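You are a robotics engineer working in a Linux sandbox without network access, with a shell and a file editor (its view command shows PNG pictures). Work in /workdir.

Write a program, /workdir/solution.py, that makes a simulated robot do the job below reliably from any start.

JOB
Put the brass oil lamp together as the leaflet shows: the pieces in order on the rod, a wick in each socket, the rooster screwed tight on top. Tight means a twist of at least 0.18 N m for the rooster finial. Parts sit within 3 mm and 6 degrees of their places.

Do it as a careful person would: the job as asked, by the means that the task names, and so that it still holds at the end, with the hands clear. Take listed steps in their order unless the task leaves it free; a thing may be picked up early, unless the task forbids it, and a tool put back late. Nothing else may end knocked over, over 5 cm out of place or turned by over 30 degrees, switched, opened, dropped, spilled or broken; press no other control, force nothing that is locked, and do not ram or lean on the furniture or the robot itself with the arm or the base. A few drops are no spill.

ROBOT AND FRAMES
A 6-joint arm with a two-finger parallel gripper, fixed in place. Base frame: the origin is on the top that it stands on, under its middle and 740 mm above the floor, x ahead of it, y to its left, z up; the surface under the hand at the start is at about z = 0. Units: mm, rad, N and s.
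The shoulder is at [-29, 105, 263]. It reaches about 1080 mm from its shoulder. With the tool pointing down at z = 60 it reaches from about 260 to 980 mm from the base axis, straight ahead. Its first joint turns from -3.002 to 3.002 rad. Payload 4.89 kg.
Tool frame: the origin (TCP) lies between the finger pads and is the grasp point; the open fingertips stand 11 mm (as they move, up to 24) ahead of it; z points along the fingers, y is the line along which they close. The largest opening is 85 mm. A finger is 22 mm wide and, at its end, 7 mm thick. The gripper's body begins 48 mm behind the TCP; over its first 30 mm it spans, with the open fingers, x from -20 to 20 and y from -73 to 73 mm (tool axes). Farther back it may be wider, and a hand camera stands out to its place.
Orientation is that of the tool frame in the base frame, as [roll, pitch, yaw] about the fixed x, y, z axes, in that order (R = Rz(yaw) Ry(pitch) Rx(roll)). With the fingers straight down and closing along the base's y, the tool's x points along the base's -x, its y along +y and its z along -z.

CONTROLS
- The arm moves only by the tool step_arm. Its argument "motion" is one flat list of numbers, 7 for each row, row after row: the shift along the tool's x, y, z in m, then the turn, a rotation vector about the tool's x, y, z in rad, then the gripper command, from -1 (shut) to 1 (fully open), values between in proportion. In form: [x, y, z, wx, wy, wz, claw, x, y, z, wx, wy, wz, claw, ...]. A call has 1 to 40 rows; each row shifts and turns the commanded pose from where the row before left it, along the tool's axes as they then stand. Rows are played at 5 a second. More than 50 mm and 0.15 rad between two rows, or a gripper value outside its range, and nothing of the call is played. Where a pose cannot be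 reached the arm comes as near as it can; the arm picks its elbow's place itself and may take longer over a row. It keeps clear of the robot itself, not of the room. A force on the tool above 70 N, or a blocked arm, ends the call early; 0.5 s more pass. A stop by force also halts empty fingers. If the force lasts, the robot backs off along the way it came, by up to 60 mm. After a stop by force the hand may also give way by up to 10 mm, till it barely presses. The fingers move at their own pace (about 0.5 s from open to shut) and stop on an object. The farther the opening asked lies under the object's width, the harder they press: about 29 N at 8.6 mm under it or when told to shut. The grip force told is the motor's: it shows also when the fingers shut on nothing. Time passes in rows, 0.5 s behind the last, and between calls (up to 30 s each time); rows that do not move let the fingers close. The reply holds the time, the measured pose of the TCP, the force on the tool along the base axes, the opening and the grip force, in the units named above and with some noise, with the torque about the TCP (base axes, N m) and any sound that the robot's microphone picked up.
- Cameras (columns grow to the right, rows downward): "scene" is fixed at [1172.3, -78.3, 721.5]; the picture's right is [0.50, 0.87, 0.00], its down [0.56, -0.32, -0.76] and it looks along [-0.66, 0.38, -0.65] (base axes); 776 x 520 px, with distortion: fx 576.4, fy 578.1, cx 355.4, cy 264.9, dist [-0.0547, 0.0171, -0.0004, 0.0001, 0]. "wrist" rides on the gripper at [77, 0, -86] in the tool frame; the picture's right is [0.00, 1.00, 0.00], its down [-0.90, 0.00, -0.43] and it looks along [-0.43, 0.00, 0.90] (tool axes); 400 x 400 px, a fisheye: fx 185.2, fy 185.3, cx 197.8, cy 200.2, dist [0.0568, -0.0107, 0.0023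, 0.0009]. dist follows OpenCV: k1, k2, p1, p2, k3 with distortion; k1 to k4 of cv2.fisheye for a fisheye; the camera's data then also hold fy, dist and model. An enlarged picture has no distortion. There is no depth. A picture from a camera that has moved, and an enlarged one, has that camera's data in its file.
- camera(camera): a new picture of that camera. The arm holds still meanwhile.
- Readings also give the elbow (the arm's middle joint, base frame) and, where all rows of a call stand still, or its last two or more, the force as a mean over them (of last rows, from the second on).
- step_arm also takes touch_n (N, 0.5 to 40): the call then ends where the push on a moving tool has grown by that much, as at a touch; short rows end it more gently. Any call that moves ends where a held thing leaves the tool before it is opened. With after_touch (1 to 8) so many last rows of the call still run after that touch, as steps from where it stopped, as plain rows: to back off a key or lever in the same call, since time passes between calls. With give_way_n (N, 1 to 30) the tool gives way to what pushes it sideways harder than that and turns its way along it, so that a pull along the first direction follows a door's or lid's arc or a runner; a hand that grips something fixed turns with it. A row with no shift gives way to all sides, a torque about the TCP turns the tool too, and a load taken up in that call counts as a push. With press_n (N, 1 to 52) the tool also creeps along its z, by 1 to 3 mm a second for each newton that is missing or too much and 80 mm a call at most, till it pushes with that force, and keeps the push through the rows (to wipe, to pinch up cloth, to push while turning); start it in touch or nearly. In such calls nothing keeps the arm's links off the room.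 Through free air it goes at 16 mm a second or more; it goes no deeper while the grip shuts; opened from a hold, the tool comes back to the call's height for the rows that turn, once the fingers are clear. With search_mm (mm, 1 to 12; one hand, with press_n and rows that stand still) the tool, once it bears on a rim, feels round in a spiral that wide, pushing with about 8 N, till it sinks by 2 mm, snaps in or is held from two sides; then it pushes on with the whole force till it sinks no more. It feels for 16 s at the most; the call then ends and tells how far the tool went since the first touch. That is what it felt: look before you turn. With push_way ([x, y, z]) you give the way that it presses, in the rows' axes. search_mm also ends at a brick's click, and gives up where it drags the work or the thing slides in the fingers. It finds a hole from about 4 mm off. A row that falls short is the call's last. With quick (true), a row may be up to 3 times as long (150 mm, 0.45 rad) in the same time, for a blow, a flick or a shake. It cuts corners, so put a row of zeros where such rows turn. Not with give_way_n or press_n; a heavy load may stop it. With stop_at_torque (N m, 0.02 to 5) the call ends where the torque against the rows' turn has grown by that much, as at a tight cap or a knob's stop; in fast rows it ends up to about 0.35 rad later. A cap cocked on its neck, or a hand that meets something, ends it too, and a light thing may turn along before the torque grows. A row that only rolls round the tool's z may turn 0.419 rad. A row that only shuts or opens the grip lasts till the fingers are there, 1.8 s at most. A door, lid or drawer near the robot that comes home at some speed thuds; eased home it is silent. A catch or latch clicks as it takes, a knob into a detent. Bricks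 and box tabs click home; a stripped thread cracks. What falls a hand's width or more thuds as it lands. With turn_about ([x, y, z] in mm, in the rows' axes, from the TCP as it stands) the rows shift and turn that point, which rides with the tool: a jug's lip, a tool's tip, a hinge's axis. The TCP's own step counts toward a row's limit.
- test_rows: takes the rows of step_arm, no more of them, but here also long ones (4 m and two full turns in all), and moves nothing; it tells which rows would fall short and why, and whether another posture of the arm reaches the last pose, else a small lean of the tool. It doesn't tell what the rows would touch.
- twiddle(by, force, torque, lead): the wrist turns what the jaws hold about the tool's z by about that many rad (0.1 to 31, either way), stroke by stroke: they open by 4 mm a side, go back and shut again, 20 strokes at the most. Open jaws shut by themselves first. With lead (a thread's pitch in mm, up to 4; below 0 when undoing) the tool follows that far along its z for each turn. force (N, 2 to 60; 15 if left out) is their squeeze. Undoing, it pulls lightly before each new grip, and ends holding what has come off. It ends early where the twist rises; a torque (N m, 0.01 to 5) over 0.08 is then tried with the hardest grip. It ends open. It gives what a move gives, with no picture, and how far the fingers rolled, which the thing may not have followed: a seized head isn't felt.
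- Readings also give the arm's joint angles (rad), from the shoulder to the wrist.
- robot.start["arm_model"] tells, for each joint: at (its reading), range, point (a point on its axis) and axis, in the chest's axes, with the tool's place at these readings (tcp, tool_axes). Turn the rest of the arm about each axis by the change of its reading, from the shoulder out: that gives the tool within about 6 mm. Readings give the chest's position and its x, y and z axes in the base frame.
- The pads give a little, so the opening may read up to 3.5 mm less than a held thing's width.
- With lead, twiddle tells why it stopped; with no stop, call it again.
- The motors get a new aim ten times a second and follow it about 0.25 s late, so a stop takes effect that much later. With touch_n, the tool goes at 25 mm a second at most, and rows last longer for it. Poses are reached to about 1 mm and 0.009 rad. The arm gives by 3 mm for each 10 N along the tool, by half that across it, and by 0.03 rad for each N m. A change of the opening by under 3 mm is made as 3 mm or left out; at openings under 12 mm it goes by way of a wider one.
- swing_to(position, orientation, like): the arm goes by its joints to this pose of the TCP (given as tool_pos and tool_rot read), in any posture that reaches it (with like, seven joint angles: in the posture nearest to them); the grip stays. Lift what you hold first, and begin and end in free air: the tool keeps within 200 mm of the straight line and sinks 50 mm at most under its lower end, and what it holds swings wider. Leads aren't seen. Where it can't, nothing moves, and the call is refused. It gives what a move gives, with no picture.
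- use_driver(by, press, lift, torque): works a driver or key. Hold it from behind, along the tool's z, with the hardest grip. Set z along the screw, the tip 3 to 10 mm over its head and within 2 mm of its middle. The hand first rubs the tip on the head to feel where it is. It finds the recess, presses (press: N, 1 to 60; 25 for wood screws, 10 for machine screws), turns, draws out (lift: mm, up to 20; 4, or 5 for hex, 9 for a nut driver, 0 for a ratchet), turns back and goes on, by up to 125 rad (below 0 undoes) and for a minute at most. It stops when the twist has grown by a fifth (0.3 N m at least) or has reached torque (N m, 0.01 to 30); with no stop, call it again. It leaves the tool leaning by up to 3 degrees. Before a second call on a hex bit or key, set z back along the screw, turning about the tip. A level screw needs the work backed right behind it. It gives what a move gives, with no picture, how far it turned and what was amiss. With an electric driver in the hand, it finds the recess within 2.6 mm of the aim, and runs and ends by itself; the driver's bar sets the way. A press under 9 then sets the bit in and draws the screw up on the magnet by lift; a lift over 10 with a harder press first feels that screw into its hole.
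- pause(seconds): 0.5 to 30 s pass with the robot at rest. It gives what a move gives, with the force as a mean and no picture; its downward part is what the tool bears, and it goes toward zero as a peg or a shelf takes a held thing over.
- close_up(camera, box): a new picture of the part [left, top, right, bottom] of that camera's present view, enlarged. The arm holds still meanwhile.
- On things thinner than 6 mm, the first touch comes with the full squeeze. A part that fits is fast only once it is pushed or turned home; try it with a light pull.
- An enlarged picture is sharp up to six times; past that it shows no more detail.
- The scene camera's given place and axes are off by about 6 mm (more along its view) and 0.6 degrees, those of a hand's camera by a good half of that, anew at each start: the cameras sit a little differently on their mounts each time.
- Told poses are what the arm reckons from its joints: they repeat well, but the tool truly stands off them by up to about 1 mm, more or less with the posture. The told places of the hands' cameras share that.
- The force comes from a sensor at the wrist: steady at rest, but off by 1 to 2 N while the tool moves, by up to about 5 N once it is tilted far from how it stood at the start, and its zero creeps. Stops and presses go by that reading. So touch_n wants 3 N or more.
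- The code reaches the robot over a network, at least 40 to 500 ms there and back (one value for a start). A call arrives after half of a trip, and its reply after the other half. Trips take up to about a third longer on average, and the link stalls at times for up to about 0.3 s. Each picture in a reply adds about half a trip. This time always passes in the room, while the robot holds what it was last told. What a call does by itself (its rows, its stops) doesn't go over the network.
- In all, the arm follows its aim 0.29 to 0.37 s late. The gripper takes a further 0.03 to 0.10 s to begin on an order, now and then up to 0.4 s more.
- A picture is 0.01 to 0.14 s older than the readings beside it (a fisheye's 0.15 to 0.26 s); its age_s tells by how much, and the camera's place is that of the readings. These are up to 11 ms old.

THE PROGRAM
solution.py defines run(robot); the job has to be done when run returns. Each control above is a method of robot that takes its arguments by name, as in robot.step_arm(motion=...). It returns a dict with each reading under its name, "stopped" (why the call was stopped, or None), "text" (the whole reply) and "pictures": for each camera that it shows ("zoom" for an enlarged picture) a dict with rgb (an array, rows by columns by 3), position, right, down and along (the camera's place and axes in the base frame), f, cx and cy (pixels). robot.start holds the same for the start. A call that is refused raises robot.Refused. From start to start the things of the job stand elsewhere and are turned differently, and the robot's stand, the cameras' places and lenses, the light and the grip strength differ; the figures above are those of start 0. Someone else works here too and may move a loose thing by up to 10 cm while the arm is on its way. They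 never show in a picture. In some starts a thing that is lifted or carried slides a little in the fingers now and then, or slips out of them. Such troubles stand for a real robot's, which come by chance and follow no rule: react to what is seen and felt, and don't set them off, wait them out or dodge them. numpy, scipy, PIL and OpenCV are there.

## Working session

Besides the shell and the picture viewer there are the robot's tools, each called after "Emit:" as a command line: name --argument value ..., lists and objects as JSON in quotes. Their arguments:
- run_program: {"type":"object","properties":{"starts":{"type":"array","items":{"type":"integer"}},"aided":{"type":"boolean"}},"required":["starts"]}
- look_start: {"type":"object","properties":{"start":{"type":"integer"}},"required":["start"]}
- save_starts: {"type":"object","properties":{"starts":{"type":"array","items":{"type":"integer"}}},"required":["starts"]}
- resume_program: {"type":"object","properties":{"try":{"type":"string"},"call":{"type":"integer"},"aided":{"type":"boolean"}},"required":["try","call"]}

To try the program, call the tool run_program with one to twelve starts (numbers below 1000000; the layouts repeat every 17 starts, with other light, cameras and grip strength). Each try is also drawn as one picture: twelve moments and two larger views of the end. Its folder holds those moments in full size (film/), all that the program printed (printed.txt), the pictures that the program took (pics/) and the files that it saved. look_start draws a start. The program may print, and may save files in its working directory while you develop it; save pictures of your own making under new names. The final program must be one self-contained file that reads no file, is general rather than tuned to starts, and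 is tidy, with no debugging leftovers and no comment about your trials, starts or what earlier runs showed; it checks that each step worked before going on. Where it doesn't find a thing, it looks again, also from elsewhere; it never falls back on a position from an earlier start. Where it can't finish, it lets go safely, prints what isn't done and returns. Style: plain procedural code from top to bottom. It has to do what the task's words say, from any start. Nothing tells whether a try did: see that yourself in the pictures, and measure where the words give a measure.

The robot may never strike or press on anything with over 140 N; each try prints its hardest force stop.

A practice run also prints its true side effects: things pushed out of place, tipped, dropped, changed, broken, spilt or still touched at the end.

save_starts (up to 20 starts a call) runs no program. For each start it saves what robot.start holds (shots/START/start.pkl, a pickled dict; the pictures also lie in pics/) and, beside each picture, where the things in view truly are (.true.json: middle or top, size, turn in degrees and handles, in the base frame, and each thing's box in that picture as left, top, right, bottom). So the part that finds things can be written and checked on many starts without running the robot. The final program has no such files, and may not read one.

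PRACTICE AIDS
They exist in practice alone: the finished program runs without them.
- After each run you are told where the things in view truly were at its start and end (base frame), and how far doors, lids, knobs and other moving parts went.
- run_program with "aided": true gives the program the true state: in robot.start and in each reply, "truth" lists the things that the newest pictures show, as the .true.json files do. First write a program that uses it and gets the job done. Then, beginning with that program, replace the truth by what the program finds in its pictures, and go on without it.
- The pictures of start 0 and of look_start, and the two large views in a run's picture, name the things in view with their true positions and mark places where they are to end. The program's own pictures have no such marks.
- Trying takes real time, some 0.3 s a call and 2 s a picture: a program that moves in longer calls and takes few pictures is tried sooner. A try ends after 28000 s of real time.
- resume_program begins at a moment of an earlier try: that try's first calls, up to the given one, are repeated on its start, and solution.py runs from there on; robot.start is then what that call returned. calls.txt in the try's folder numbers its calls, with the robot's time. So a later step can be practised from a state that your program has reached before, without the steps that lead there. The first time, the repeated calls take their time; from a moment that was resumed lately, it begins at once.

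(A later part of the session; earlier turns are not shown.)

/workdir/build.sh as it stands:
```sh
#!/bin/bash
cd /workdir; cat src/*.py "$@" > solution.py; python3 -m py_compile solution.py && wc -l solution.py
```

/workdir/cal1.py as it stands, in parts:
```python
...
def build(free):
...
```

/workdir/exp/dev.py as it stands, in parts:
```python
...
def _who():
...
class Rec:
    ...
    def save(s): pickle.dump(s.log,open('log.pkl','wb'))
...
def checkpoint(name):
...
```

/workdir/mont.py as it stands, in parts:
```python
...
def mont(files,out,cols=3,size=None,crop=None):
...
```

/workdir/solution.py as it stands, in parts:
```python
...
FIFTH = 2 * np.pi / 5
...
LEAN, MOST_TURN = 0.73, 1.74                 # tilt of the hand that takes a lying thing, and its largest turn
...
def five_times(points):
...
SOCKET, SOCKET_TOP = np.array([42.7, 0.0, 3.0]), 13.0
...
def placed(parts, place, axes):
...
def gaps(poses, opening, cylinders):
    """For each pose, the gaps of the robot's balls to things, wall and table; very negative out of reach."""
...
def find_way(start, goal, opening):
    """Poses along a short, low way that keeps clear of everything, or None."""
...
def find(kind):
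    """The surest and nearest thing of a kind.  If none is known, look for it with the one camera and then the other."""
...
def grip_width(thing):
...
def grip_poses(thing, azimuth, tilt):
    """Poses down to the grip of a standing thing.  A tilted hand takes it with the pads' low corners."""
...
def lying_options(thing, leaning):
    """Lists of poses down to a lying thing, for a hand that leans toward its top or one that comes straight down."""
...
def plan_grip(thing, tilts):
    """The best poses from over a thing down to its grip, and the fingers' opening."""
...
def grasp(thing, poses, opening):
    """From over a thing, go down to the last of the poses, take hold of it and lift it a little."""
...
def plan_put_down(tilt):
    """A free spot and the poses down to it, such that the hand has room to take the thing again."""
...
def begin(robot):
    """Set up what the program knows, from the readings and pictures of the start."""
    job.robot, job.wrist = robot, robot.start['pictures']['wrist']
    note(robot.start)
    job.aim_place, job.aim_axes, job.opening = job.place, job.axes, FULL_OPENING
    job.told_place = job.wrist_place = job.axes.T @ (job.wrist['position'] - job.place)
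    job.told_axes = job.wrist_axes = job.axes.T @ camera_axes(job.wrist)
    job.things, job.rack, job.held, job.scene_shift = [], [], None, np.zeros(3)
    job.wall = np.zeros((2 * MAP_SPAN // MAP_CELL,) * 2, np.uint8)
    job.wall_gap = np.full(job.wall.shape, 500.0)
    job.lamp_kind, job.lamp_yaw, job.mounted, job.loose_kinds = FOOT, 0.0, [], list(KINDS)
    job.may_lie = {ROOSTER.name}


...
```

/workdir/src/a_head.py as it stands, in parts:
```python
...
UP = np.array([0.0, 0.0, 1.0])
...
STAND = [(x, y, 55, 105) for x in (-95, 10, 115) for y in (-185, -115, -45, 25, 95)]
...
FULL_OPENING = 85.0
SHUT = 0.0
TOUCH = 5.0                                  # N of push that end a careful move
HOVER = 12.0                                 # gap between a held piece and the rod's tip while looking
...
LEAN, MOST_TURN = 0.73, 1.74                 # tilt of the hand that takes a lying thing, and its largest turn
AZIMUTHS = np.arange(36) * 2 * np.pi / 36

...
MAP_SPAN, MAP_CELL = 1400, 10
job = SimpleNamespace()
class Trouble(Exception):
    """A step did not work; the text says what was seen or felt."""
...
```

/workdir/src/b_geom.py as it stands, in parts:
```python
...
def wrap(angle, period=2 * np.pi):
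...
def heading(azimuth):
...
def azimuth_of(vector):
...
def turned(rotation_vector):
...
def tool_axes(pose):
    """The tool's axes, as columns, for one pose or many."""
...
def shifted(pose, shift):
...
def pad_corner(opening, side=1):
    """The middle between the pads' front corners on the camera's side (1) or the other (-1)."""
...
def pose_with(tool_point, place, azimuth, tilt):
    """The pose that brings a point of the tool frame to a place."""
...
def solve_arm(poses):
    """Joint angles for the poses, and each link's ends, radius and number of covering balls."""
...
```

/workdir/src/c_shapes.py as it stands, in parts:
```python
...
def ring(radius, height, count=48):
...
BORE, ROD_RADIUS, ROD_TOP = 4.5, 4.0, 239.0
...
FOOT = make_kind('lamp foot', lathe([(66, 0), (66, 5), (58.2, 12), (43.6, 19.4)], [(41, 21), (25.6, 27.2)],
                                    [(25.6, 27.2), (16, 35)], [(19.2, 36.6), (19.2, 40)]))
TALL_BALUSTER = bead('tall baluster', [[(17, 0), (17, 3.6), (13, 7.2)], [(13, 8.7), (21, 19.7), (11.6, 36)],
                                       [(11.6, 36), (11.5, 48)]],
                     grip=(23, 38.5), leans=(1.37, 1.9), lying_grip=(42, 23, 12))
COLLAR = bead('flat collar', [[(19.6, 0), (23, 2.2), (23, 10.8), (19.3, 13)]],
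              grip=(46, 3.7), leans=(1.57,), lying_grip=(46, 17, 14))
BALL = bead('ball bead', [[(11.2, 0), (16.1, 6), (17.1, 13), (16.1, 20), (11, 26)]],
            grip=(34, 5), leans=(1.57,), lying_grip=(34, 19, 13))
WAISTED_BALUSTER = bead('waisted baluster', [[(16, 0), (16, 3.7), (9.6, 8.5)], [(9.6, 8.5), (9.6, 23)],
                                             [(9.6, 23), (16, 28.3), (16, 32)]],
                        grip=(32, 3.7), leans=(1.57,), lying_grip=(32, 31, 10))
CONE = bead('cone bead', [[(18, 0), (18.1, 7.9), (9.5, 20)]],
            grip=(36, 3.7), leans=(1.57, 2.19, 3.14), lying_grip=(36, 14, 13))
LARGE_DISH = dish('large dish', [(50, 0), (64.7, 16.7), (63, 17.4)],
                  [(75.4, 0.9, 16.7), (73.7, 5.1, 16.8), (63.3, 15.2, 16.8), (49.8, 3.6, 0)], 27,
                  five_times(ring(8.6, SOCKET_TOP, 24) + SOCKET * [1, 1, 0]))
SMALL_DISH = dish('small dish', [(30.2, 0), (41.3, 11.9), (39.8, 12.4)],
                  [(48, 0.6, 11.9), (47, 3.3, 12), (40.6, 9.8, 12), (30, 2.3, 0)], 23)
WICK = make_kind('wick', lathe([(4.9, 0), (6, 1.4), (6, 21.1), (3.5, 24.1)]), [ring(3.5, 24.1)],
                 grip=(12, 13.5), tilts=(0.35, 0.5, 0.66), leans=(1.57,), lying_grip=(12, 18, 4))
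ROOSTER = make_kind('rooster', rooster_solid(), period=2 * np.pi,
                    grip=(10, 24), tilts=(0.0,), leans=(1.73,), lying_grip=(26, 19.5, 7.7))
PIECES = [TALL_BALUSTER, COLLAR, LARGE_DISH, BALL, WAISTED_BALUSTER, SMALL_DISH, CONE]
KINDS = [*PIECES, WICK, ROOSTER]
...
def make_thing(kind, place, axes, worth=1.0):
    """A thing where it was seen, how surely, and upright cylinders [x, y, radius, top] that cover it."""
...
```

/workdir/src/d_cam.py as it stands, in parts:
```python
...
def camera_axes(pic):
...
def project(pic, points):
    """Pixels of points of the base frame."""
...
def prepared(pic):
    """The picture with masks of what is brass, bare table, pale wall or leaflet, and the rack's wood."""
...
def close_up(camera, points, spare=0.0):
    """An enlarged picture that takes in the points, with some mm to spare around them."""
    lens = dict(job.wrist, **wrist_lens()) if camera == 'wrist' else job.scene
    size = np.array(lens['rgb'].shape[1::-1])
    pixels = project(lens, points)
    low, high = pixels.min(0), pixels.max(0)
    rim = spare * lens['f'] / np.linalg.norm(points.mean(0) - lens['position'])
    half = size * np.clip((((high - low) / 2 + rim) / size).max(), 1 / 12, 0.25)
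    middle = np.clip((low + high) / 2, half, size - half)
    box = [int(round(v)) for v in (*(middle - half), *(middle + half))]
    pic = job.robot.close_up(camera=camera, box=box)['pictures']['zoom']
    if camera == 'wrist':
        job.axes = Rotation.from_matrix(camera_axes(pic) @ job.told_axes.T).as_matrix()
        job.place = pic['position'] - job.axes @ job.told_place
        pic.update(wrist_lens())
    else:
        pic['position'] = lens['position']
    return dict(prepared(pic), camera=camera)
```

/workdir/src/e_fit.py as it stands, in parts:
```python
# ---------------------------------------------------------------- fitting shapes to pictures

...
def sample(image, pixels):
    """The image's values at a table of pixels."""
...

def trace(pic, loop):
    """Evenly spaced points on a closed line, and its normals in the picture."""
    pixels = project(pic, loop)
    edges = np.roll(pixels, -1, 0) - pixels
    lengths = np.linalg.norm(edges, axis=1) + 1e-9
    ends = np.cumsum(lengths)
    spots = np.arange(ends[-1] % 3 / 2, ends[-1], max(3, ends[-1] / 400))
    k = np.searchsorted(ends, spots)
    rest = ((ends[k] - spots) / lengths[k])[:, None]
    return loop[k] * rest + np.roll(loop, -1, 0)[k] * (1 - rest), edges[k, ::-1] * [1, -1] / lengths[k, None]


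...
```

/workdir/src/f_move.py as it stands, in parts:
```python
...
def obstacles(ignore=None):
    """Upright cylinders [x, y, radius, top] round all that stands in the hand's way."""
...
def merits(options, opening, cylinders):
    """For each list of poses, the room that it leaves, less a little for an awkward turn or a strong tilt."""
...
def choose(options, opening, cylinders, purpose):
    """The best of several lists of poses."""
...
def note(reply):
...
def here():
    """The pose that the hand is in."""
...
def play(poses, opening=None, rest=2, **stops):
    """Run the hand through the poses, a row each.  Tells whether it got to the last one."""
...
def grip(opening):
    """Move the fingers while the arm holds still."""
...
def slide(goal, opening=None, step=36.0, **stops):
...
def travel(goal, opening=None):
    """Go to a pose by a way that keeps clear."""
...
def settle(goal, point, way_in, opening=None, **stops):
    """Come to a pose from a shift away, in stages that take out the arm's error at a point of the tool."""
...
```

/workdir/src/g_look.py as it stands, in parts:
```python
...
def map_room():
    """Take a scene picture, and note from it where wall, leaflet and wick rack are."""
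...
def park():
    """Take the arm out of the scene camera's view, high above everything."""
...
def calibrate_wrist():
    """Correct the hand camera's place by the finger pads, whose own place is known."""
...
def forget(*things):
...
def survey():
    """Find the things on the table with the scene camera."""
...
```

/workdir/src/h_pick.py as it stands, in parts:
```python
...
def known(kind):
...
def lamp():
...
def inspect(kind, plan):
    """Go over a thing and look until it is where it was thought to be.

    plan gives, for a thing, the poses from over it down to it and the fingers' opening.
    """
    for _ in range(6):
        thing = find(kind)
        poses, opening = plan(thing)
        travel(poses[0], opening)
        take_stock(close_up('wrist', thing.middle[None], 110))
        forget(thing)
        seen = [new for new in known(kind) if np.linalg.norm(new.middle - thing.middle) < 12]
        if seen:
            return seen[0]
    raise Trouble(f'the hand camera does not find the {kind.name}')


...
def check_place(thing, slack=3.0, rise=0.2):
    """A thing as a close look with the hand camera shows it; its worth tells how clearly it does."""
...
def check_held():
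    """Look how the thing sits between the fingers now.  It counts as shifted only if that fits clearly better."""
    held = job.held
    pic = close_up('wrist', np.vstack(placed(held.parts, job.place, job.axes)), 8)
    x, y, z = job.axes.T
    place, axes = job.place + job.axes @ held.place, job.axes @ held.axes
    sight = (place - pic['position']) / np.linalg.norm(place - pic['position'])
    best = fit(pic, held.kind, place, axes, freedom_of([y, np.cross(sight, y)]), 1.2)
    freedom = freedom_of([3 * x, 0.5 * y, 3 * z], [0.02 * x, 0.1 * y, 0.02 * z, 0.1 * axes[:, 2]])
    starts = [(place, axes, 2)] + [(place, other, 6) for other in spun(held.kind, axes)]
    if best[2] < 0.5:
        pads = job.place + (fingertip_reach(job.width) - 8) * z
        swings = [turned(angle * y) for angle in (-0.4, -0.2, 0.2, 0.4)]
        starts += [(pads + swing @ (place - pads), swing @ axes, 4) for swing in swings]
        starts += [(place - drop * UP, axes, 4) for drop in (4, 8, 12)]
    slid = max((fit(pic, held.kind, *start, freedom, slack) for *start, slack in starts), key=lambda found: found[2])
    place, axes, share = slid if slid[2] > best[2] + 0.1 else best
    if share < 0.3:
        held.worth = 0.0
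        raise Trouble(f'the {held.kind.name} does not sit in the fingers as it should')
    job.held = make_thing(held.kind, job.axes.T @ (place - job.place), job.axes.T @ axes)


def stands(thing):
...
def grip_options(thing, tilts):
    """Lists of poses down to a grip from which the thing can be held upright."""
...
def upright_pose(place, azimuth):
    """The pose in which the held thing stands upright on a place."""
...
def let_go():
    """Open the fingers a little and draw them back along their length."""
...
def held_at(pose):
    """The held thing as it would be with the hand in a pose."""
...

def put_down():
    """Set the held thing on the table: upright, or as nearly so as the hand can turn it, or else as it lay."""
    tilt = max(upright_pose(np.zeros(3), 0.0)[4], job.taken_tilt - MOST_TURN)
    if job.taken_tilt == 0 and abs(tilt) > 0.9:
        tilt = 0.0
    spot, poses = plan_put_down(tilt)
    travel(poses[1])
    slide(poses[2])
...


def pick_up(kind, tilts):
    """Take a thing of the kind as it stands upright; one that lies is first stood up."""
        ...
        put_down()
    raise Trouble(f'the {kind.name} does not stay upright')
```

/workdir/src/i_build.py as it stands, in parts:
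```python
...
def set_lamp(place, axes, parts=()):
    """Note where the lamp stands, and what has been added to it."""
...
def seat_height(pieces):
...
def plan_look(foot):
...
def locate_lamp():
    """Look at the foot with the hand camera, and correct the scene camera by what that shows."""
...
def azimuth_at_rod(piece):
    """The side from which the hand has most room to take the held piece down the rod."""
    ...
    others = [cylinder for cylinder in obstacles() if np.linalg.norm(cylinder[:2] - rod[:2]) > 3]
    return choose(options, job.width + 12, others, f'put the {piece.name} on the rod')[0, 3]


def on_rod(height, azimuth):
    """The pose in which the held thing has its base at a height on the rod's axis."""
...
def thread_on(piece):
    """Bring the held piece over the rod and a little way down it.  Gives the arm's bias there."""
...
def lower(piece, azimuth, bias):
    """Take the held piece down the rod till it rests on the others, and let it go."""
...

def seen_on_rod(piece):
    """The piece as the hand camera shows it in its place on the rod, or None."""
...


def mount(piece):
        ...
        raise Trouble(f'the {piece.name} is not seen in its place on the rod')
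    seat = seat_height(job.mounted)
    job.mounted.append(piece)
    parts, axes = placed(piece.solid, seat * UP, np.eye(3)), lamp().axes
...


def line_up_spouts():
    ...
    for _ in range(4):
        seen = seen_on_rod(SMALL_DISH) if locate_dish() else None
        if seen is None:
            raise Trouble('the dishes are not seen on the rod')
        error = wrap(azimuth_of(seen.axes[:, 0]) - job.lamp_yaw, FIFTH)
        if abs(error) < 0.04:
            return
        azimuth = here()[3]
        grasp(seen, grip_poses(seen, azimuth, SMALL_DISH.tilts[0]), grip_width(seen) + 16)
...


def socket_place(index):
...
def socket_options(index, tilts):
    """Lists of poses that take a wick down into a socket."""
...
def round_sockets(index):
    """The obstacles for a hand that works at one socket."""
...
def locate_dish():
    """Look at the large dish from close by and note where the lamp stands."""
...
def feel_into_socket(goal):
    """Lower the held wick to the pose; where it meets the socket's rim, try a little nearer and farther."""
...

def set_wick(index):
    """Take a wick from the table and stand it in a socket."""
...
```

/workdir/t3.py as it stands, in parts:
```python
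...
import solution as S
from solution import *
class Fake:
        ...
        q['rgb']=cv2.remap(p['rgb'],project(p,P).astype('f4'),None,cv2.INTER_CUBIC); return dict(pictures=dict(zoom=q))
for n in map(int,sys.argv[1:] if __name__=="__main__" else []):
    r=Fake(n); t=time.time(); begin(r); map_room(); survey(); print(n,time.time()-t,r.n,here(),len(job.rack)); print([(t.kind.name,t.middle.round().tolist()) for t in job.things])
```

View /workdir/v/m.png

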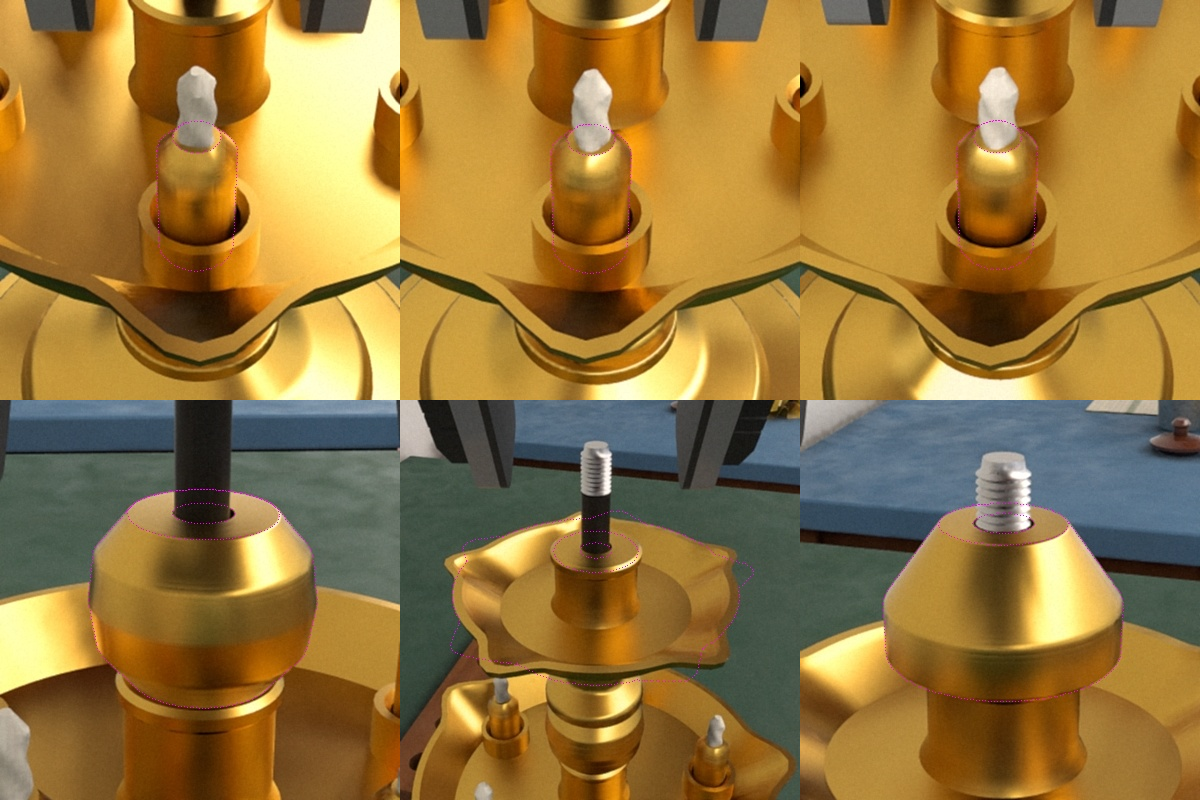

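```bash
cd /workdir && python3 - <<'EOF'
import re
def sub(path,old,new,count=1):
    s=open(path).read(); assert old in s,(path,old); open(path,'w').write(s.replace(old,new,count))
sub('src/a_head.py',"AZIMUTHS = np.arange(36)","PITCH = 1.25                                 # of the rod's thread\nTIGHT = 0.29                                 # N m of twist, well over the 0.18 that is asked\nAZIMUTHS = np.arange(36)")
sub('src/d_cam.py',"    return dict(prepared(pic), camera=camera)\n","    job.view = dict(prepared(pic), camera=camera)\n    return job.view\n")
sub('src/e_fit.py',"def trace(pic, loop):",'''def share_of(colour, points):
    """The share of the points at which the last close-up shows a colour."""
    return sample(job.view[colour].astype(np.uint8), project(job.view, points)[None]).mean()


def trace(pic, loop):''')
sub('src/h_pick.py','''    for _ in range(6):
        thing = inspect(kind, lambda''','''    for _ in range(6):
        if job.held:
            put_down()
        thing = inspect(kind, lambda''')
sub('src/h_pick.py','''            return
        put_down()
    raise Trouble(f'the {kind.name} does not stay''','''            return
    raise Trouble(f'the {kind.name} does not stay''')
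s=open('src/i_build.py').read()
a=s.index('def seen_on_rod'); b=s.index('    seat = seat_height(job.mounted)\n    job.mounted.append')
s=s[:a]+'''def seen_on_rod(piece, slack=3.0):
    """The piece as the hand camera shows it in its place on the rod, or None."""
    seat = seat_height(PIECES[:PIECES.index(piece)])
    seen = check_place(make_thing(piece, lamp().place * [1, 1, 0] + seat * UP, lamp().axes), slack, rise=2)
    hides_rod = share_of('brass', seen.place + np.outer(np.arange(0, 5, 0.5), UP)) > 0.5
    return seen if seen.worth > 0.35 and abs(seen.place[2] - seat) < 2.5 and hides_rod else None


def face(options):
    """With open fingers, stop short of the best of several grips, from where the hand camera sees the place."""
    options = [[shifted(poses[-1], -80 * tool_axes(poses[-1])[:, 2])] for poses in options]
    travel(choose(options, FULL_OPENING, obstacles(), 'look at the lamp')[0], FULL_OPENING)


def look_on_rod(piece):
    """Go and see whether the piece is in its place on the rod."""
    seat = seat_height(PIECES[:PIECES.index(piece)])
    face(grip_options(make_thing(piece, lamp().place * [1, 1, 0] + seat * UP, np.eye(3)), piece.tilts[:1]))
    return seen_on_rod(piece, 6.0)


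def mount(piece):
    """Take a piece from the table and set it down on the others on the rod."""
    seen = look_on_rod(piece) if job.lost_at_lamp else None
    if seen is None:
        pick_up(piece, piece.tilts)
        lower(piece, *thread_on(piece))
        seen = seen_on_rod(piece) or look_on_rod(piece)
    if seen is None:
        raise Trouble(f'the {piece.name} is not seen in its place on the rod')
'''+s[b:]
s=s.replace('''        seen = seen_on_rod(SMALL_DISH) if locate_dish() else None
        if seen is None:
            raise''','''        seen = look_on_rod(SMALL_DISH)
        if seen is None or not locate_dish():
            raise''')
s=s.replace('''        if abs(error) < 0.04:
            return
''','''        if abs(error) < 0.045:
            return
        forget(lamp_now := lamp())
''') if False else s
a=s.index('def set_wick')
s=s[:a]+'''def wick_stands(index):
    """Whether the hand camera shows a wick's white tip upright over the socket."""
    socket = socket_place(index)
    seen = check_place(make_thing(WICK, socket, np.eye(3)), rise=1)
    tip = np.vstack([ring(1.2, WICK.height + rise, 6) for rise in (3, 5, 7)])
    return np.linalg.norm(seen.place - socket) < 3 and share_of('pale', seen.place + tip) > 0.3


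def look_in_socket(index):
    """Go and see whether a wick stands in the socket."""
    face(socket_options(index, WICK.tilts[:1]))
    if not locate_dish():
        raise Trouble('the large dish is not seen on the rod')
    return wick_stands(index)


def bring_wick(index):
    """Lower the held wick into a socket and let it go."""
    for _ in range(4):
        tilt = upright_pose(np.zeros(3), 0.0)[4]
        poses = choose(socket_options(index, [tilt]), 28, round_sockets(index), 'reach the socket')
        travel(poses[0])
        check_held()
        slide(poses[1])
        if locate_dish() and feel_into_socket(upright_pose(socket_place(index), poses[0, 3])):
            return let_go()
        slide(shifted(here(), 40 * UP), step=8)
    raise Trouble('the wick does not go into its socket')


def set_wick(index):
    """Take a wick from the table and stand it in a socket."""
    if job.lost_at_lamp and look_in_socket(index):
        return
    tilts = [tilt for tilt in WICK.tilts if merits(socket_options(index, [tilt]), 28, round_sockets(index)).max() > 0]
    pick_up(WICK, tilts or WICK.tilts[:1])
    bring_wick(index)
    if not wick_stands(index) and not look_in_socket(index):
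        raise Trouble('the wick is not seen in its socket')


'''
open('src/i_build.py','w').write(s)
EOF
cat > src/j_screw.py <<'EOF'
# ---------------------------------------------------------------- the rooster

def azimuth_for(last_joint):
    """The azimuth in which the upright hand over the rod has its last joint at an angle."""
    return solve_arm(np.r_[lamp().place + ROD_TOP * UP, 0, 0][None])[0][0, 0] + np.pi - last_joint


def screw(pose, centre, angle, step=0.12, **stops):
    """Turn the hand clockwise from a pose round the upright through a centre, sinking with the thread."""
    turns = np.linspace(0, -angle, int(angle / step) + 2)[1:]
    poses = [np.r_[centre + turned(turn * UP) @ (pose[:3] - centre) + PITCH * turn / (2 * np.pi) * UP,
                   pose[3] + turn, pose[4]] for turn in turns]
    return poses[-1] if play(poses, **stops) else here()


def locate_cone(pose):
    """Find the top of the stack from two sides while the rooster hovers over it in the pose."""
    places = []
    for side in (-1, 1):
        slide(shifted(pose, 32 * side * tool_axes(pose)[:, 1]), step=16)
        seen = seen_on_rod(CONE, 6.0)
        if seen is None:
            forget(*known(job.lamp_kind))
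            return False
        places.append(seen.place * [1, 1, 0])
    set_lamp(np.mean(places, 0), lamp().axes)
    return True


def start_rooster():
    """Set the rooster on the rod's end and turn it till a light pull shows that the thread has caught."""
    pick_up(ROOSTER, ROOSTER.tilts)
    for offset in (0, 0, 2, -2):
        azimuth = azimuth_for(-2.7)
        travel(on_rod(ROD_TOP + HOVER + 30, azimuth))
        check_held()
        if not locate_cone(on_rod(ROD_TOP + HOVER + 10, azimuth)):
            continue
        goal = shifted(on_rod(ROD_TOP + 9, azimuth), offset * heading(azimuth))
        bias = settle(goal, job.held.place, 13 * UP, touch_n=TOUCH)
        if bias is not None and not slide(shifted(goal, -22 * UP) + bias, step=1, touch_n=4):
            pose = np.r_[job.place - 1.5 * UP, (goal + bias)[3:]]
            pose = screw(pose, held_at(pose).place, 4.2, stop_at_torque=0.2)
            if not job.reply['stopped']:
                height = job.place[2]
                play(np.linspace(pose, shifted(pose, 8 * UP), 9), touch_n=6)
                if job.place[2] < height + 2.5:
                    return release_rooster()
        slide(shifted(here(), 30 * UP), step=8)
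    raise Trouble('the rooster does not catch on the thread')


def release_rooster():
    """Open the fingers so wide that they can turn round the rooster, and note how it stands."""
    forget(*known(ROOSTER))
    job.things.append(make_thing(ROOSTER, lamp().place + seat_height(PIECES) * UP, turned(here()[3] * UP)))
    job.held = None
    grip(72)
    job.aim_place, job.aim_axes = job.place, job.axes


def twist():
    return job.reply['wrist_torque'][2]


def tighten_rooster():
    """Screw the rooster down by half turns, and then by small steps till the twist is high enough."""
    width = ROOSTER.grip[0]
    for _ in range(20):
        rod, first = lamp().place, azimuth_for(-2.2)
        azimuth = first - (first - azimuth_of(known(ROOSTER)[0].axes[:, 0])) % np.pi
        pose = pose_with(pad_corner(width, 0), rod + (seat_height(PIECES) + 29) * UP, azimuth, 0.0)
        travel(pose, 72)
        free_force, free_twist = job.force, twist()
        grip(SHUT)
        if abs(job.width - width) > 3:
            grip(72)
            raise Trouble('the rooster is not found between the fingers')
        job.held, job.held_width = make_thing(ROOSTER, np.zeros(3), np.eye(3)), job.width
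        pose = screw(pose, rod, azimuth - azimuth_for(1.3), 0.09, stop_at_torque=0.2)
        seated, tight = bool(job.reply['stopped']), False
        while seated and not tight and wrap(pose[3] - azimuth_for(2.7) - 2) > -2:
            pose = screw(pose, rod, 0.07, rest=3)
            tight = twist() - free_twist > (TIGHT if job.width < job.held_width + 1 else 0.22)
        push = (job.force - free_force) * [1, 1, 0]
        release_rooster()
        if tight:
            return slide(shifted(here(), 70 * UP))
        set_lamp(rod + 0.07 * push, lamp().axes)
    raise Trouble('the rooster does not come tight')


EOF
cat > src/z_run.py <<'EOF'
# ---------------------------------------------------------------- the job

def begin(robot):
    """Set up what the program knows, from the readings and pictures of the start."""
    job.robot, job.wrist = robot, robot.start['pictures']['wrist']
    note(robot.start)
    job.aim_place, job.aim_axes, job.opening = job.place, job.axes, FULL_OPENING
    job.told_place = job.wrist_place = job.axes.T @ (job.wrist['position'] - job.place)
    job.told_axes = job.wrist_axes = job.axes.T @ camera_axes(job.wrist)
    job.things, job.rack, job.held, job.scene_shift = [], [], None, np.zeros(3)
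    job.wall = np.zeros((2 * MAP_SPAN // MAP_CELL,) * 2, np.uint8)
    job.wall_gap = np.full(job.wall.shape, 500.0)
    job.lamp_kind, job.lamp_yaw, job.mounted, job.loose_kinds = FOOT, 0.0, [], list(KINDS)
    job.may_lie, job.lost_at_lamp, job.calibrated = {ROOSTER.name}, False, False


def look_round():
    """Find the things, and correct both cameras."""
    map_room()
    survey()
    job.calibrated = job.calibrated or calibrate_wrist()
    if not job.calibrated:
        travel(plan_look(lamp())[0][0])
        job.calibrated = calibrate_wrist()
    if not job.calibrated:
        raise Trouble('the hand camera does not show the finger pads')
    locate_lamp()


def recover(trouble):
    """Get the hand clear after a step has gone wrong, and look round if something has fallen."""
    job.aim_place, job.aim_axes = job.place, job.axes
    at_lamp = any(np.linalg.norm(thing.place[:2] - job.place[:2]) < 110 for thing in known(job.lamp_kind))
    job.lost_at_lamp = job.held is None and (at_lamp or job.lost_at_lamp)
    if isinstance(trouble, Dropped):
        grip(job.held_width + 12)
    rise = ROD_TOP + 25 - held_at(here()).place[2] if job.held and at_lamp else np.clip(330 - job.place[2], 0, 60)
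    slide(shifted(here(), max(rise, 0) * UP), step=10, touch_n=15)
    if job.held:
        put_down()
    if isinstance(trouble, Dropped):
        survey()


def attempt(step, *arguments):
    """Do a step, several times if need be.  Tells whether it worked."""
    trouble, job.lost_at_lamp = None, False
    for _ in range(8):
        try:
            if trouble:
                recover(trouble)
            step(*arguments)
            return True
        except (Trouble, job.robot.Refused) as error:
            print(f'Trouble: {error}.')
            trouble = error
    attempt_to_rest(trouble)
    return False


def attempt_to_rest(trouble):
    """Put down what the hand holds and take the arm away."""
    for _ in range(3):
        try:
            recover(trouble)
            return park()
        except (Trouble, job.robot.Refused) as error:
            trouble = error


def steps_of_job():
    steps = [('find the parts', look_round)]
    for piece in PIECES:
        steps.append((f'put the {piece.name} on the rod', mount, piece))
        if piece is LARGE_DISH:
            steps += [(f'stand a wick in socket {index + 1}', set_wick, index) for index in range(5)]
        if piece is SMALL_DISH:
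            steps.append(('line up the spouts of the dishes', line_up_spouts))
    return steps + [('start the rooster on the thread', start_rooster), ('screw the rooster tight', tighten_rooster),
                    ('take the hand away', park)]


def run(robot):
    begin(robot)
    steps = steps_of_job()
    for number, (_, *step) in enumerate(steps):
        if not attempt(*step):
            print('Not done: ' + '; '.join(text for text, *_ in steps[number:]) + '.')
            return
    print('The lamp is assembled and the rooster is tight.')
EOF
sed -n '/^def line_up_spouts/,/^def socket_place/p' src/i_build.py
```

```text
def line_up_spouts():
    """Turn the small dish on the rod till its spouts lie over those of the large one."""
    for _ in range(4):
        seen = look_on_rod(SMALL_DISH)
        if seen is None or not locate_dish():
            raise Trouble('the dishes are not seen on the rod')
        error = wrap(azimuth_of(seen.axes[:, 0]) - job.lamp_yaw, FIFTH)
        if abs(error) < 0.04:
            return
        azimuth = here()[3]
        grasp(seen, grip_poses(seen, azimuth, SMALL_DISH.tilts[0]), grip_width(seen) + 16)
        error = wrap(azimuth_of(held_at(here()).axes[:, 0]) - job.lamp_yaw, FIFTH)
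        slide(on_rod(seen.place[2] + 22, azimuth - error))
        lower(SMALL_DISH, azimuth - error, np.zeros(5))
    raise Trouble('the spouts of the dishes do not line up')


def socket_place(index):
```

```bash
cd /workdir && python3 - <<'EOF'
def sub(path,old,new,count=1):
    s=open(path).read(); assert old in s,(path,old); open(path,'w').write(s.replace(old,new,count))
s=open('src/i_build.py').read()
a=s.index('def line_up_spouts'); b=s.index('def socket_place')
s=s[:a]+s[b:]
s=s.replace('def mount(piece):','''def set_on_stack(piece, azimuth, bias):
    """Lower the held piece onto the others.  Gives it as it is then seen there."""
    lower(piece, azimuth, bias)
    seen = seen_on_rod(piece) or look_on_rod(piece)
    if seen is None:
        raise Trouble(f'the {piece.name} is not seen in its place on the rod')
    return seen


def spout_error(small_dish):
    return wrap(azimuth_of(small_dish.axes[:, 0]) - job.lamp_yaw, FIFTH)


def line_up_spouts(seen):
    """Turn the small dish on the rod till its spouts lie over those of the large one."""
    for _ in range(4):
        if not locate_dish():
            raise Trouble('the large dish is not seen on the rod')
        if abs(spout_error(seen)) < 0.045:
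            return
        azimuth = here()[3]
        grasp(seen, grip_poses(seen, azimuth, SMALL_DISH.tilts[0]), grip_width(seen) + 16)
        lifted = held_at(here())
        azimuth -= spout_error(lifted)
        slide(upright_pose(lifted.place, azimuth))
        seen = set_on_stack(SMALL_DISH, azimuth, np.zeros(5))
    raise Trouble('the spouts of the dishes do not line up')


def mount(piece):''')
s=s.replace('''        lower(piece, *thread_on(piece))
        seen = seen_on_rod(piece) or look_on_rod(piece)
    if seen is None:
        raise Trouble(f'the {piece.name} is not seen in its place on the rod')
    seat = seat_height(job.mounted)''','''        seen = set_on_stack(piece, *thread_on(piece))
    if piece is SMALL_DISH:
        line_up_spouts(seen)
    seat = seat_height(job.mounted)''')
open('src/i_build.py','w').write(s)
sub('src/z_run.py','''        if piece is SMALL_DISH:
            steps.append(('line up the spouts of the dishes', line_up_spouts))
''','')
sub('src/j_screw.py','int(angle / step)','int(abs(angle) / step)')
sub('src/j_screw.py','''            pose = np.r_[job.place - 1.5 * UP, (goal + bias)[3:]]
            pose = screw(pose, held_at(pose).place, 4.2, stop_at_torque=0.2)
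            if not job.reply['stopped']:
                height = job.place[2]
                play(np.linspace(pose, shifted(pose, 8 * UP), 9), touch_n=6)
                if job.place[2] < height + 2.5:
                    return release_rooster()
''','''            if thread_catches(np.r_[job.place - 1.5 * UP, (goal + bias)[3:]], lamp().place + bias[:3]):
                return release_rooster()
''')
sub('src/j_screw.py','''def start_rooster():
    """Set the rooster on the rod's end and turn it till a light pull shows that the thread has caught."""
''','''def thread_catches(pose, centre):
    """Turn the rooster on the rod's end, and back if it jams.  Tells whether it then resists a light pull."""
    turned_to = screw(pose, centre, 4.2, stop_at_torque=0.2)
    if job.reply['stopped']:
        turned_to = screw(turned_to, centre, -((pose[3] + 0.2 - turned_to[3]) % (2 * np.pi)))
    height = job.place[2]
    play(np.linspace(turned_to, shifted(turned_to, 8 * UP), 9), touch_n=6)
    return job.place[2] < height + 2.5


def start_rooster():
    """Take the rooster from the table and start it on the rod's thread."""
''')
sub('src/j_screw.py',"wrap(pose[3] - azimuth_for(2.7) - 2) > -2:","solve_arm(pose[None])[0][0, 5] < 2.7:")
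EOF
cat > exp/r6.py <<'EOF'
_run,_attempt,_print,_share=run,attempt,print,share_of
def print(*a,**k):
    _print(len(job.robot.log)-1,*a,**k); job.robot.say('PRINT',*a)
def share_of(c,p):
    r=_share(c,p); job.robot.say('  share',_who(),c,round(float(r),2)); return r
def attempt(step,*a):
    checkpoint(step.__name__+' '+' '.join(str(getattr(x,'name',x)) for x in a)); return _attempt(step,*a)
def run(robot):
    robot=Rec(robot)
    try: _run(robot)
    finally: robot.save()
EOF
./build.sh exp/dev.py exp/r6.py
cat > t7.py <<'EOF'
from t3 import *
import solution as S
np.set_printoptions(precision=0,suppress=True,linewidth=220)
class F2(Fake):
    log=[0]
    def say(s,*a): pass
    def step_arm(s,motion,**k):
        r=Fake.step_arm(s,motion,**k); r['contact_force']=[0,0,0]; return r
for n in map(int,sys.argv[1:]):
    r=F2(n); begin(r); map_room(); survey(); out=[]
    miss=[k.name for k in [FOOT,*KINDS] if len(known(k))<(5 if k is WICK else 1)]
    if FOOT.name in miss: print(n,'no foot'); continue
    def grip_merit(k,tilts):
        if not known(k): return None,'--'
        t=find(k); m=merits(grip_options(t,tilts),grip_width(t)+16,obstacles(t)).max()
        txt=f'{m:.0f}'
        if not stands(t): txt+=f'/{merits(lying_options(t,False),grip_width(t)+16,obstacles(t)).max():.0f}'
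        try:
            poses,op=plan_grip(t,tilts); w=find_way(here(),poses[0],op)
            if w is None: txt+='!way'
            else:
                pose=poses[-1]; ax=tool_axes(pose); job.place,job.axes=poses[-2][:3],ax
                job.held=make_thing(k,ax.T@(t.place-pose[:3]),ax.T@t.axes); job.width=grip_width(t); job.taken_tilt=pose[4]
        except Trouble: txt+='!!'
        forget(t); return t,txt
    def go(pose):
        w=find_way(here(),pose,job.width); job.place,job.axes=pose[:3],tool_axes(pose); return '' if w is not None else '!way2'
    for p in PIECES:
        t,txt=grip_merit(p,p.tilts)
        if job.held:
            try: txt+=go(on_rod(ROD_TOP+HOVER+30,azimuth_at_rod(p)))
            except Trouble: txt+='!rod'
        job.held=None; out.append(p.name.split()[0]+' '+txt)
        seat=seat_height(job.mounted); job.mounted.append(p); parts=placed(p.solid,seat*UP,np.eye(3))
        if p is LARGE_DISH: parts+=five_times(WICK.points+SOCKET+seat*UP)
        set_lamp(lamp().place,lamp().axes,parts)
        if p is LARGE_DISH:
            for i in range(5):
                ms=[merits(socket_options(i,[tilt]),28,round_sockets(i)).max() for tilt in WICK.tilts]
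                t,txt=grip_merit(WICK,[tl for tl,m in zip(WICK.tilts,ms) if m>0] or [0.35])
                if job.held: txt+=go(choose(socket_options(i,[here()[4]]),28,round_sockets(i),'x')[0])
                job.held=None; out.append(f'w {txt}>{max(ms):.0f}')
    t,txt=grip_merit(ROOSTER,[0.0])
    if job.held:
        try: plan_put_down(max(upright_pose(np.zeros(3),0.0)[4],job.taken_tilt-MOST_TURN) if job.taken_tilt else 0.0)
        except Trouble: txt+='!put'
    job.held=None; out.append('rooster '+txt)
    spin=np.array([np.r_[lamp().place+283*UP,azimuth_for(q),0] for q in np.linspace(-2.9,2.8,30)])
    out.append(f'spin {gaps(spin,72,obstacles(lamp())).min():.0f}')
    print(n,miss,'|'.join(out),flush=True)
EOF
cp solution.py /tmp/sol_copy.py; timeout 560 python3 t7.py $(seq 0 16) 2>&1 | tail -30
```

```text
1634 solution.py
0 0 no foot
0 1 ['large dish', 'small dish', 'rooster'] tall 35|flat 33|large --|w 32>26|w 20>25|w 34>28|w 29>27|w 32>26|ball 33|waisted 33|small --|cone 32|rooster --|spin 91
0 2 ['small dish', 'wick', 'rooster'] tall 34|flat 30|large 33|w 32>26|w 35>20|w 35>24|w -->28|w -->27|ball 32|waisted 31|small --|cone 33|rooster --|spin 44
0 3 ['large dish', 'small dish', 'wick'] tall 35|flat 32|large --|w 30>23|w 32>26|w 35>27|w 35>22|w -->27|ball 29|waisted 32|small --|cone 31|rooster 13/32|spin 90
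0 4 no foot
0 5 ['large dish', 'wick', 'rooster'] tall 34|flat 33|large --|w 33>25|w 32>28|w 34>25|w 35>26|w -->24|ball 22|waisted 32|small 34|cone 32|rooster --|spin 66
0 6 ['large dish', 'small dish', 'wick', 'rooster'] tall 35|flat 32|large --|w 31>27|w -->24|w -->25|w -->28|w -->28|ball 33|waisted 33|small --|cone 34|rooster --|spin 91
0 7 ['large dish', 'small dish'] tall 33|flat 33|large --|w 32>26|w 35>24|w 35>25|w 35>28|w 33>27|ball 32|waisted 33|small --|cone 33|rooster -163/-21!!|spin 78
Traceback (most recent call last):
  File "/workdir/t7.py", line 41, in <module>
    if job.held: txt+=go(choose(socket_options(i,[here()[4]]),28,round_sockets(i),'x')[0])
                         ~~~~~~^^^^^^^^^^^^^^^^^^^^^^^^^^^^^^^^^^^^^^^^^^^^^^^^^^^^^^^
  File "/workdir/solution.py", line 524, in choose
    raise Trouble(f'the hand has no room to {purpose}')
solution.Trouble: the hand has no room to x
```

```bash
cd /workdir && python3 - <<'EOF'
import json
for n in (16,3):
    d=json.load(open(f'shots/{n}/pics/000_scene.true.json'))
    d=d if isinstance(d,list) else d.get('things',d)
    for t in d:
        if any(k in str(t.get('name')) for k in('rooster','large','rack','leaflet','foot')): print(n,t)
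EOF
grep -h "rec scene rooster\|rec wrist rooster" runs/01[1-5]_start16/trace.txt | head -3; python3 - <<'EOF'
import pickle,sys
sys.argv=['x']
from rp import *
d=pickle.load(open('/workdir/runs/015_start16/ck_0171.pkl','rb'))[0]
for t in d['things']: print(t.kind.name,t.place,t.middle,t.axes)
EOF
for n in $(seq 0 16); do python3 -c "
import json
d=json.load(open('shots/$n/pics/000_scene.true.json')); d=d if isinstance(d,list) else d.get('things',d); print($n,len(d),end='; ')"; done
```

```text
16 {'name': 'oil lamp foot', 'centre': [230.0, 580.0, 119.0], 'size': [132.0, 132.0, 239.0], 'yaw': 46.0, 'tilt': 0, 'foot_top_z': [0.0, 239.0], 'box': [304, 159, 394, 344]}
16 {'name': 'large oil dish', 'centre': [16.0, 379.0, 14.0], 'size': [142.0, 139.0, 27.0], 'yaw': 25.0, 'tilt': 0, 'foot_top_z': [0.0, 27.0], 'box': [204, 233, 287, 268]}
16 {'name': 'rooster finial', 'centre': [363.0, 766.0, 10.0], 'size': [53.0, 26.0, 64.0], 'yaw': 176.0, 'tilt': 99, 'foot_top_z': [-9.0, 28.0], 'box': [461, 354, 514, 388]}
16 {'name': 'lamp leaflet', 'centre': [-258.0, 496.0, 133.0], 'size': [420.0, 193.0, 265.0], 'yaw': 39.0, 'tilt': 0, 'foot_top_z': [0.0, 265.0], 'box': [244, 65, 427, 245]}
3 {'name': 'oil lamp foot', 'centre': [420.0, 108.0, 119.0], 'size': [132.0, 132.0, 239.0], 'yaw': 177.0, 'tilt': 0, 'foot_top_z': [0.0, 239.0], 'box': [216, 190, 300, 352]}
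3 {'name': 'large oil dish', 'centre': [218.0, 385.0, 14.0], 'size': [142.0, 139.0, 27.0], 'yaw': 5.0, 'tilt': 0, 'foot_top_z': [0.0, 27.0], 'box': [316, 197, 386, 236]}
3 {'name': 'rooster finial', 'centre': [378.0, 281.0, 10.0], 'size': [53.0, 26.0, 64.0], 'yaw': 71.0, 'tilt': 99, 'foot_top_z': [-9.0, 28.0], 'box': [327, 257, 357, 288]}
9   rec scene rooster [353.2 749.2  12.2] 0.68
173   rec wrist rooster [358.8 749.7  12.4] 0.61
192   rec wrist rooster [438.8 643.   12.4] 0.67
0 16; 1 14; 2 14; 3 14; 4 14; 5 14; 6 14; 7 14; 8 14; 9 15; 10 14; 11 15; 12 14; 13 16; 14 15; 15 16; 16 15; Traceback (most recent call last):
  File "<stdin>", line 5, in <module>
  File "/workdir/solution.py", line 1626, in print
    _print(len(job.robot.log)-1,*a,**k); job.robot.say('PRINT',*a)
               ^^^^^^^^^
AttributeError: 'types.SimpleNamespace' object has no attribute 'robot'
```

```bash
cd /workdir && cat build.sh && echo 'cat src/*.py > lib.py' >> build.sh && ./build.sh exp/dev.py exp/r6.py && sed -i 's/import solution as S/import lib as S/; s/from solution import/from lib import/' t3.py t7.py && python3 - <<'EOF'
import pickle,sys
sys.argv=['x']
from rp import *
d=pickle.load(open('/workdir/runs/015_start16/ck_0171.pkl','rb'))[0]
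for t in d['things']: print(t.kind.name,t.place,t.middle,np.degrees(azimuth_of(t.axes[:,2])),np.degrees(azimuth_of(t.axes[:,0])))
EOF
```

```text
#!/bin/bash
cd /workdir; cat src/*.py "$@" > solution.py; python3 -m py_compile solution.py && wc -l solution.py
1634 solution.py
rooster [356.24 734.92  14.82] [356.83 751.02  12.23] 86.01015920150324 -3.989840798496767
lamp [229.28 578.73   0.  ] [229.28 578.73 115.23] 0.0 43.8681599386819
```

```bash
cd /workdir && python3 - <<'EOF'
s=open('t7.py').read()
s=s.replace("r=F2(n); begin(r); map_room(); survey(); out=[]","""r=F2(n); begin(r); map_room(); park(); out=[]
    d=json.load(open(f'shots/{n}/pics/000_scene.true.json')); d=d if isinstance(d,list) else d.get('things',d)
    N={'oil lamp foot':FOOT,'tall baluster':TALL_BALUSTER,'flat lamp collar':COLLAR,'large oil dish':LARGE_DISH,'ball bead':BALL,'waisted baluster':WAISTED_BALUSTER,'small oil dish':SMALL_DISH,'cone bead':CONE,'lamp wick':WICK}
    for t in d:
        c=np.array(t['centre']); yaw=np.radians(t['yaw'])
        if t['name'] in N: job.things.append(make_thing(N[t['name']],c*[1,1,0],turned((yaw-np.radians(18))*UP)))
        if 'rooster' in t['name']: rc,ryaw=c,yaw; job.things.append(make_thing(ROOSTER,c-32*heading(yaw-np.pi/2)+5*UP,turned((yaw-np.pi)*UP)@ROOSTER.rests[1]))
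        if 'rack' in t['name'] and not job.rack: job.rack=[(*(c+s*heading(yaw))[:2],24,14) for s in np.linspace(-55,55,8)]""")
s=s.replace("if job.held: txt+=go(choose(socket_options(i,[here()[4]]),28,round_sockets(i),'x')[0])","""try:
                    if job.held: txt+=go(choose(socket_options(i,[here()[4]]),28,round_sockets(i),'x')[0])
                except Trouble: txt+='!sock'""")
s=s.replace("""    job.held=None; out.append('rooster '+txt)""","""    job.held=None; out.append('rooster '+txt)
    if t: job.things.append(make_thing(ROOSTER,rc+32*heading(ryaw-np.pi/2)+5*UP,turned((ryaw)*UP)@ROOSTER.rests[1])); out.append(grip_merit(ROOSTER,[0.0])[1]); job.held=None""")
open('t7.py','w').write(s)
EOF
(timeout 560 python3 t7.py $(seq 0 8) > v/a.txt 2>&1 &  timeout 560 python3 t7.py $(seq 9 16) > v/b.txt 2>&1; wait); cat v/a.txt v/b.txt
```

```text
0 [] tall 35|flat 28|large 33|w 29>26|w 33>26|w 34>24|w 34>28|w 35>27|ball 32|waisted 32|small 34|cone 32|rooster 31/-27|-113/14|spin 92
1 [] tall 35|flat 33|large 33|w 20>26|w 34>26|w 32>26|w 31>28|w 32>27|ball 33|waisted 33|small 33|cone 32|rooster 32/33|-36/33|spin 91
2 [] tall 33|flat 30|large 33|w 32>27|w 25>24|w 31>12|w 34>28|w 35>28|ball 32|waisted 31|small 34|cone 33|rooster 31/13|-21/31|spin 44
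3 [] tall 33|flat 32|large 33|w 21>25|w 32>26|w 31>26|w 35>25|w 35>26|ball 30|waisted 32|small 33|cone 32|rooster 13/32|32/22|spin 91
4 [] tall 36|flat 34|large 33|w 12>26|w 31>26|w 32!sock>-5|w 34>28|w 34>27|ball 33|waisted 31|small 34|cone 17|rooster -16/-7!!|-500/18|spin 46
5 [] tall 34|flat 33|large 33|w 33>24|w 33>26|w 34>27|w 35>27|w 35>24|ball 27|waisted 31|small 34|cone 32|rooster 30/-2|-23/15|spin 70
6 [] tall 34|flat 32|large 33|w 31>27|w 29>26|w 30>25|w 34>25|w 35>28|ball 33|waisted 33|small 32|cone 34|rooster 33/33|-500/33|spin 92
7 [] tall 33|flat 33|large 33|w 32>26|w 35>28|w 34>27|w 33>25|w 32>26|ball 33|waisted 33|small 34|cone 33|rooster -151/-20!!|-36/-35!!|spin 91
8 [] tall 32|flat 33|large 31|w 30>26|w 31>26|w 24!sock>-21|w 32!sock>-24|w 34>28|ball 32|waisted 33|small 34|cone 30|rooster -500/-73!!|-71/-23!!|spin -6
9 [] tall 35|flat 33|large 33|w 33>28|w 20>28|w 34>27|w 32>24|w 32!sock>-11|ball 32|waisted 34|small 34|cone 33|rooster 31/33|33/33|spin 18
10 [] tall 32|flat -7!!|large 34|w 29>26|w 29>11|w 18>24|w 31>28|w 21>28|ball 33|waisted -1|small -38!!|cone 29|rooster -500/-97!!|-121/-97!!|spin 55
11 [] tall 34|flat 34|large 33|w 32>20|w 35>22|w 35>27|w 30>24|w 31>26|ball 32|waisted 33|small 34|cone 32|rooster -500/-4!!|-64/19|spin 55
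12 [] tall 35|flat 26|large 33|w 26>26|w 32>26|w 32>15|w 34>28|w 35>27|ball 32|waisted 30|small 33|cone 33|rooster 31/33|32/33|spin 54
13 [] tall 33|flat 33|large 33|w 32>26|w 33>24|w 35>28|w 33>27|w 35>26|ball 33|waisted 34|small 34|cone 33|rooster 31/34|27/34|spin 93
14 [] tall 34|flat 33|large 33|w 31>26|w 32>26|w 33>25|w 27>24|w 32>28|ball 33|waisted 33|small 32|cone 31|rooster -38/-17!!|30/-11|spin 80
15 [] tall 33|flat 32|large 33|w 31>28|w 33>26|w 29>27|w 29>24|w 34>26|ball 28|waisted 31|small 34|cone 33|rooster -8/29|31/18|spin 88
16 [] tall 36|flat 34|large 33|w 32>26|w 26>26|w 33>25|w 34>28|w 35>27|ball 33|waisted 33|small 33|cone 32|rooster -500/33|-29/32|spin 90
```

```bash
cd /workdir
cat > t8.py <<'EOF'
from t3 import *
from mont import mont
exec(open('t7.py').read().split('for n in map')[0])
ims=[]
def load(n):
    r=F2(n); begin(r); map_room()
    d=json.load(open(f'shots/{n}/pics/000_scene.true.json')); d=d if isinstance(d,list) else d.get('things',d)
    return r,d
if __name__=='__main__':
  for n in map(int,sys.argv[1:]):
    r,d=load(n)
    P=lambda p:(int(260-p[1]/4.6),int(300-p[0]/4.6))
    im=np.full((520,520,3),255,np.uint8)
    for i,j in zip(*np.nonzero(job.wall)): cv2.circle(im,P((i*10-1395,j*10-1395)),1,(170,170,170),-1)
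    for x,y,rad,top in STAND+job.rack: cv2.circle(im,P((x,y)),int(rad/4.6),(200,120,0),1)
    for t in d:
        c=np.array(t['centre']); box=cv2.boxPoints(((c[0],c[1]),tuple(t['size'][:2]),t['yaw']))
        col=(0,0,255) if 'roos' in t['name'] else (0,150,0) if 'foot' in t['name'] else (0,0,0)
        cv2.polylines(im,[np.array([P(b) for b in box])],True,col)
        if 'roos' in t['name'] or 'foot' in t['name']: print(n,t['name'],c,t['yaw'],'r',np.hypot(c[0]-60,c[1]).round())
    cv2.circle(im,P(job.scene['position']),4,(255,0,0),-1); cv2.putText(im,str(n),(5,25),0,1,(0,0,0),2)
    ims+=[cv2.imread(f'shots/{n}/pics/000_scene.png'),im]
  mont(ims,'v/m.png',4,size=(520,400))
EOF
python3 t8.py 4 7 8 9 10 14
```

```text
4 oil lamp foot [ 612. -185.  119.] -41.0 r 582.0
4 rooster finial [ 896. -127.   10.] -41.0 r 846.0
7 oil lamp foot [568. 282. 119.] 165.0 r 581.0
7 rooster finial [560. 473.  10.] -138.0 r 688.0
8 oil lamp foot [ 295. -544.  119.] -168.0 r 593.0
8 rooster finial [ 456. -715.   10.] 22.0 r 817.0
9 oil lamp foot [522. 368. 119.] -168.0 r 591.0
9 rooster finial [615.  98.  10.] 60.0 r 564.0
10 oil lamp foot [ 801. -205.  119.] -68.0 r 769.0
10 rooster finial [895. 216.  10.] 94.0 r 862.0
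14 oil lamp foot [ 298. -536.  119.] 178.0 r 586.0
14 rooster finial [ 432. -544.   10.] -126.0 r 659.0
```

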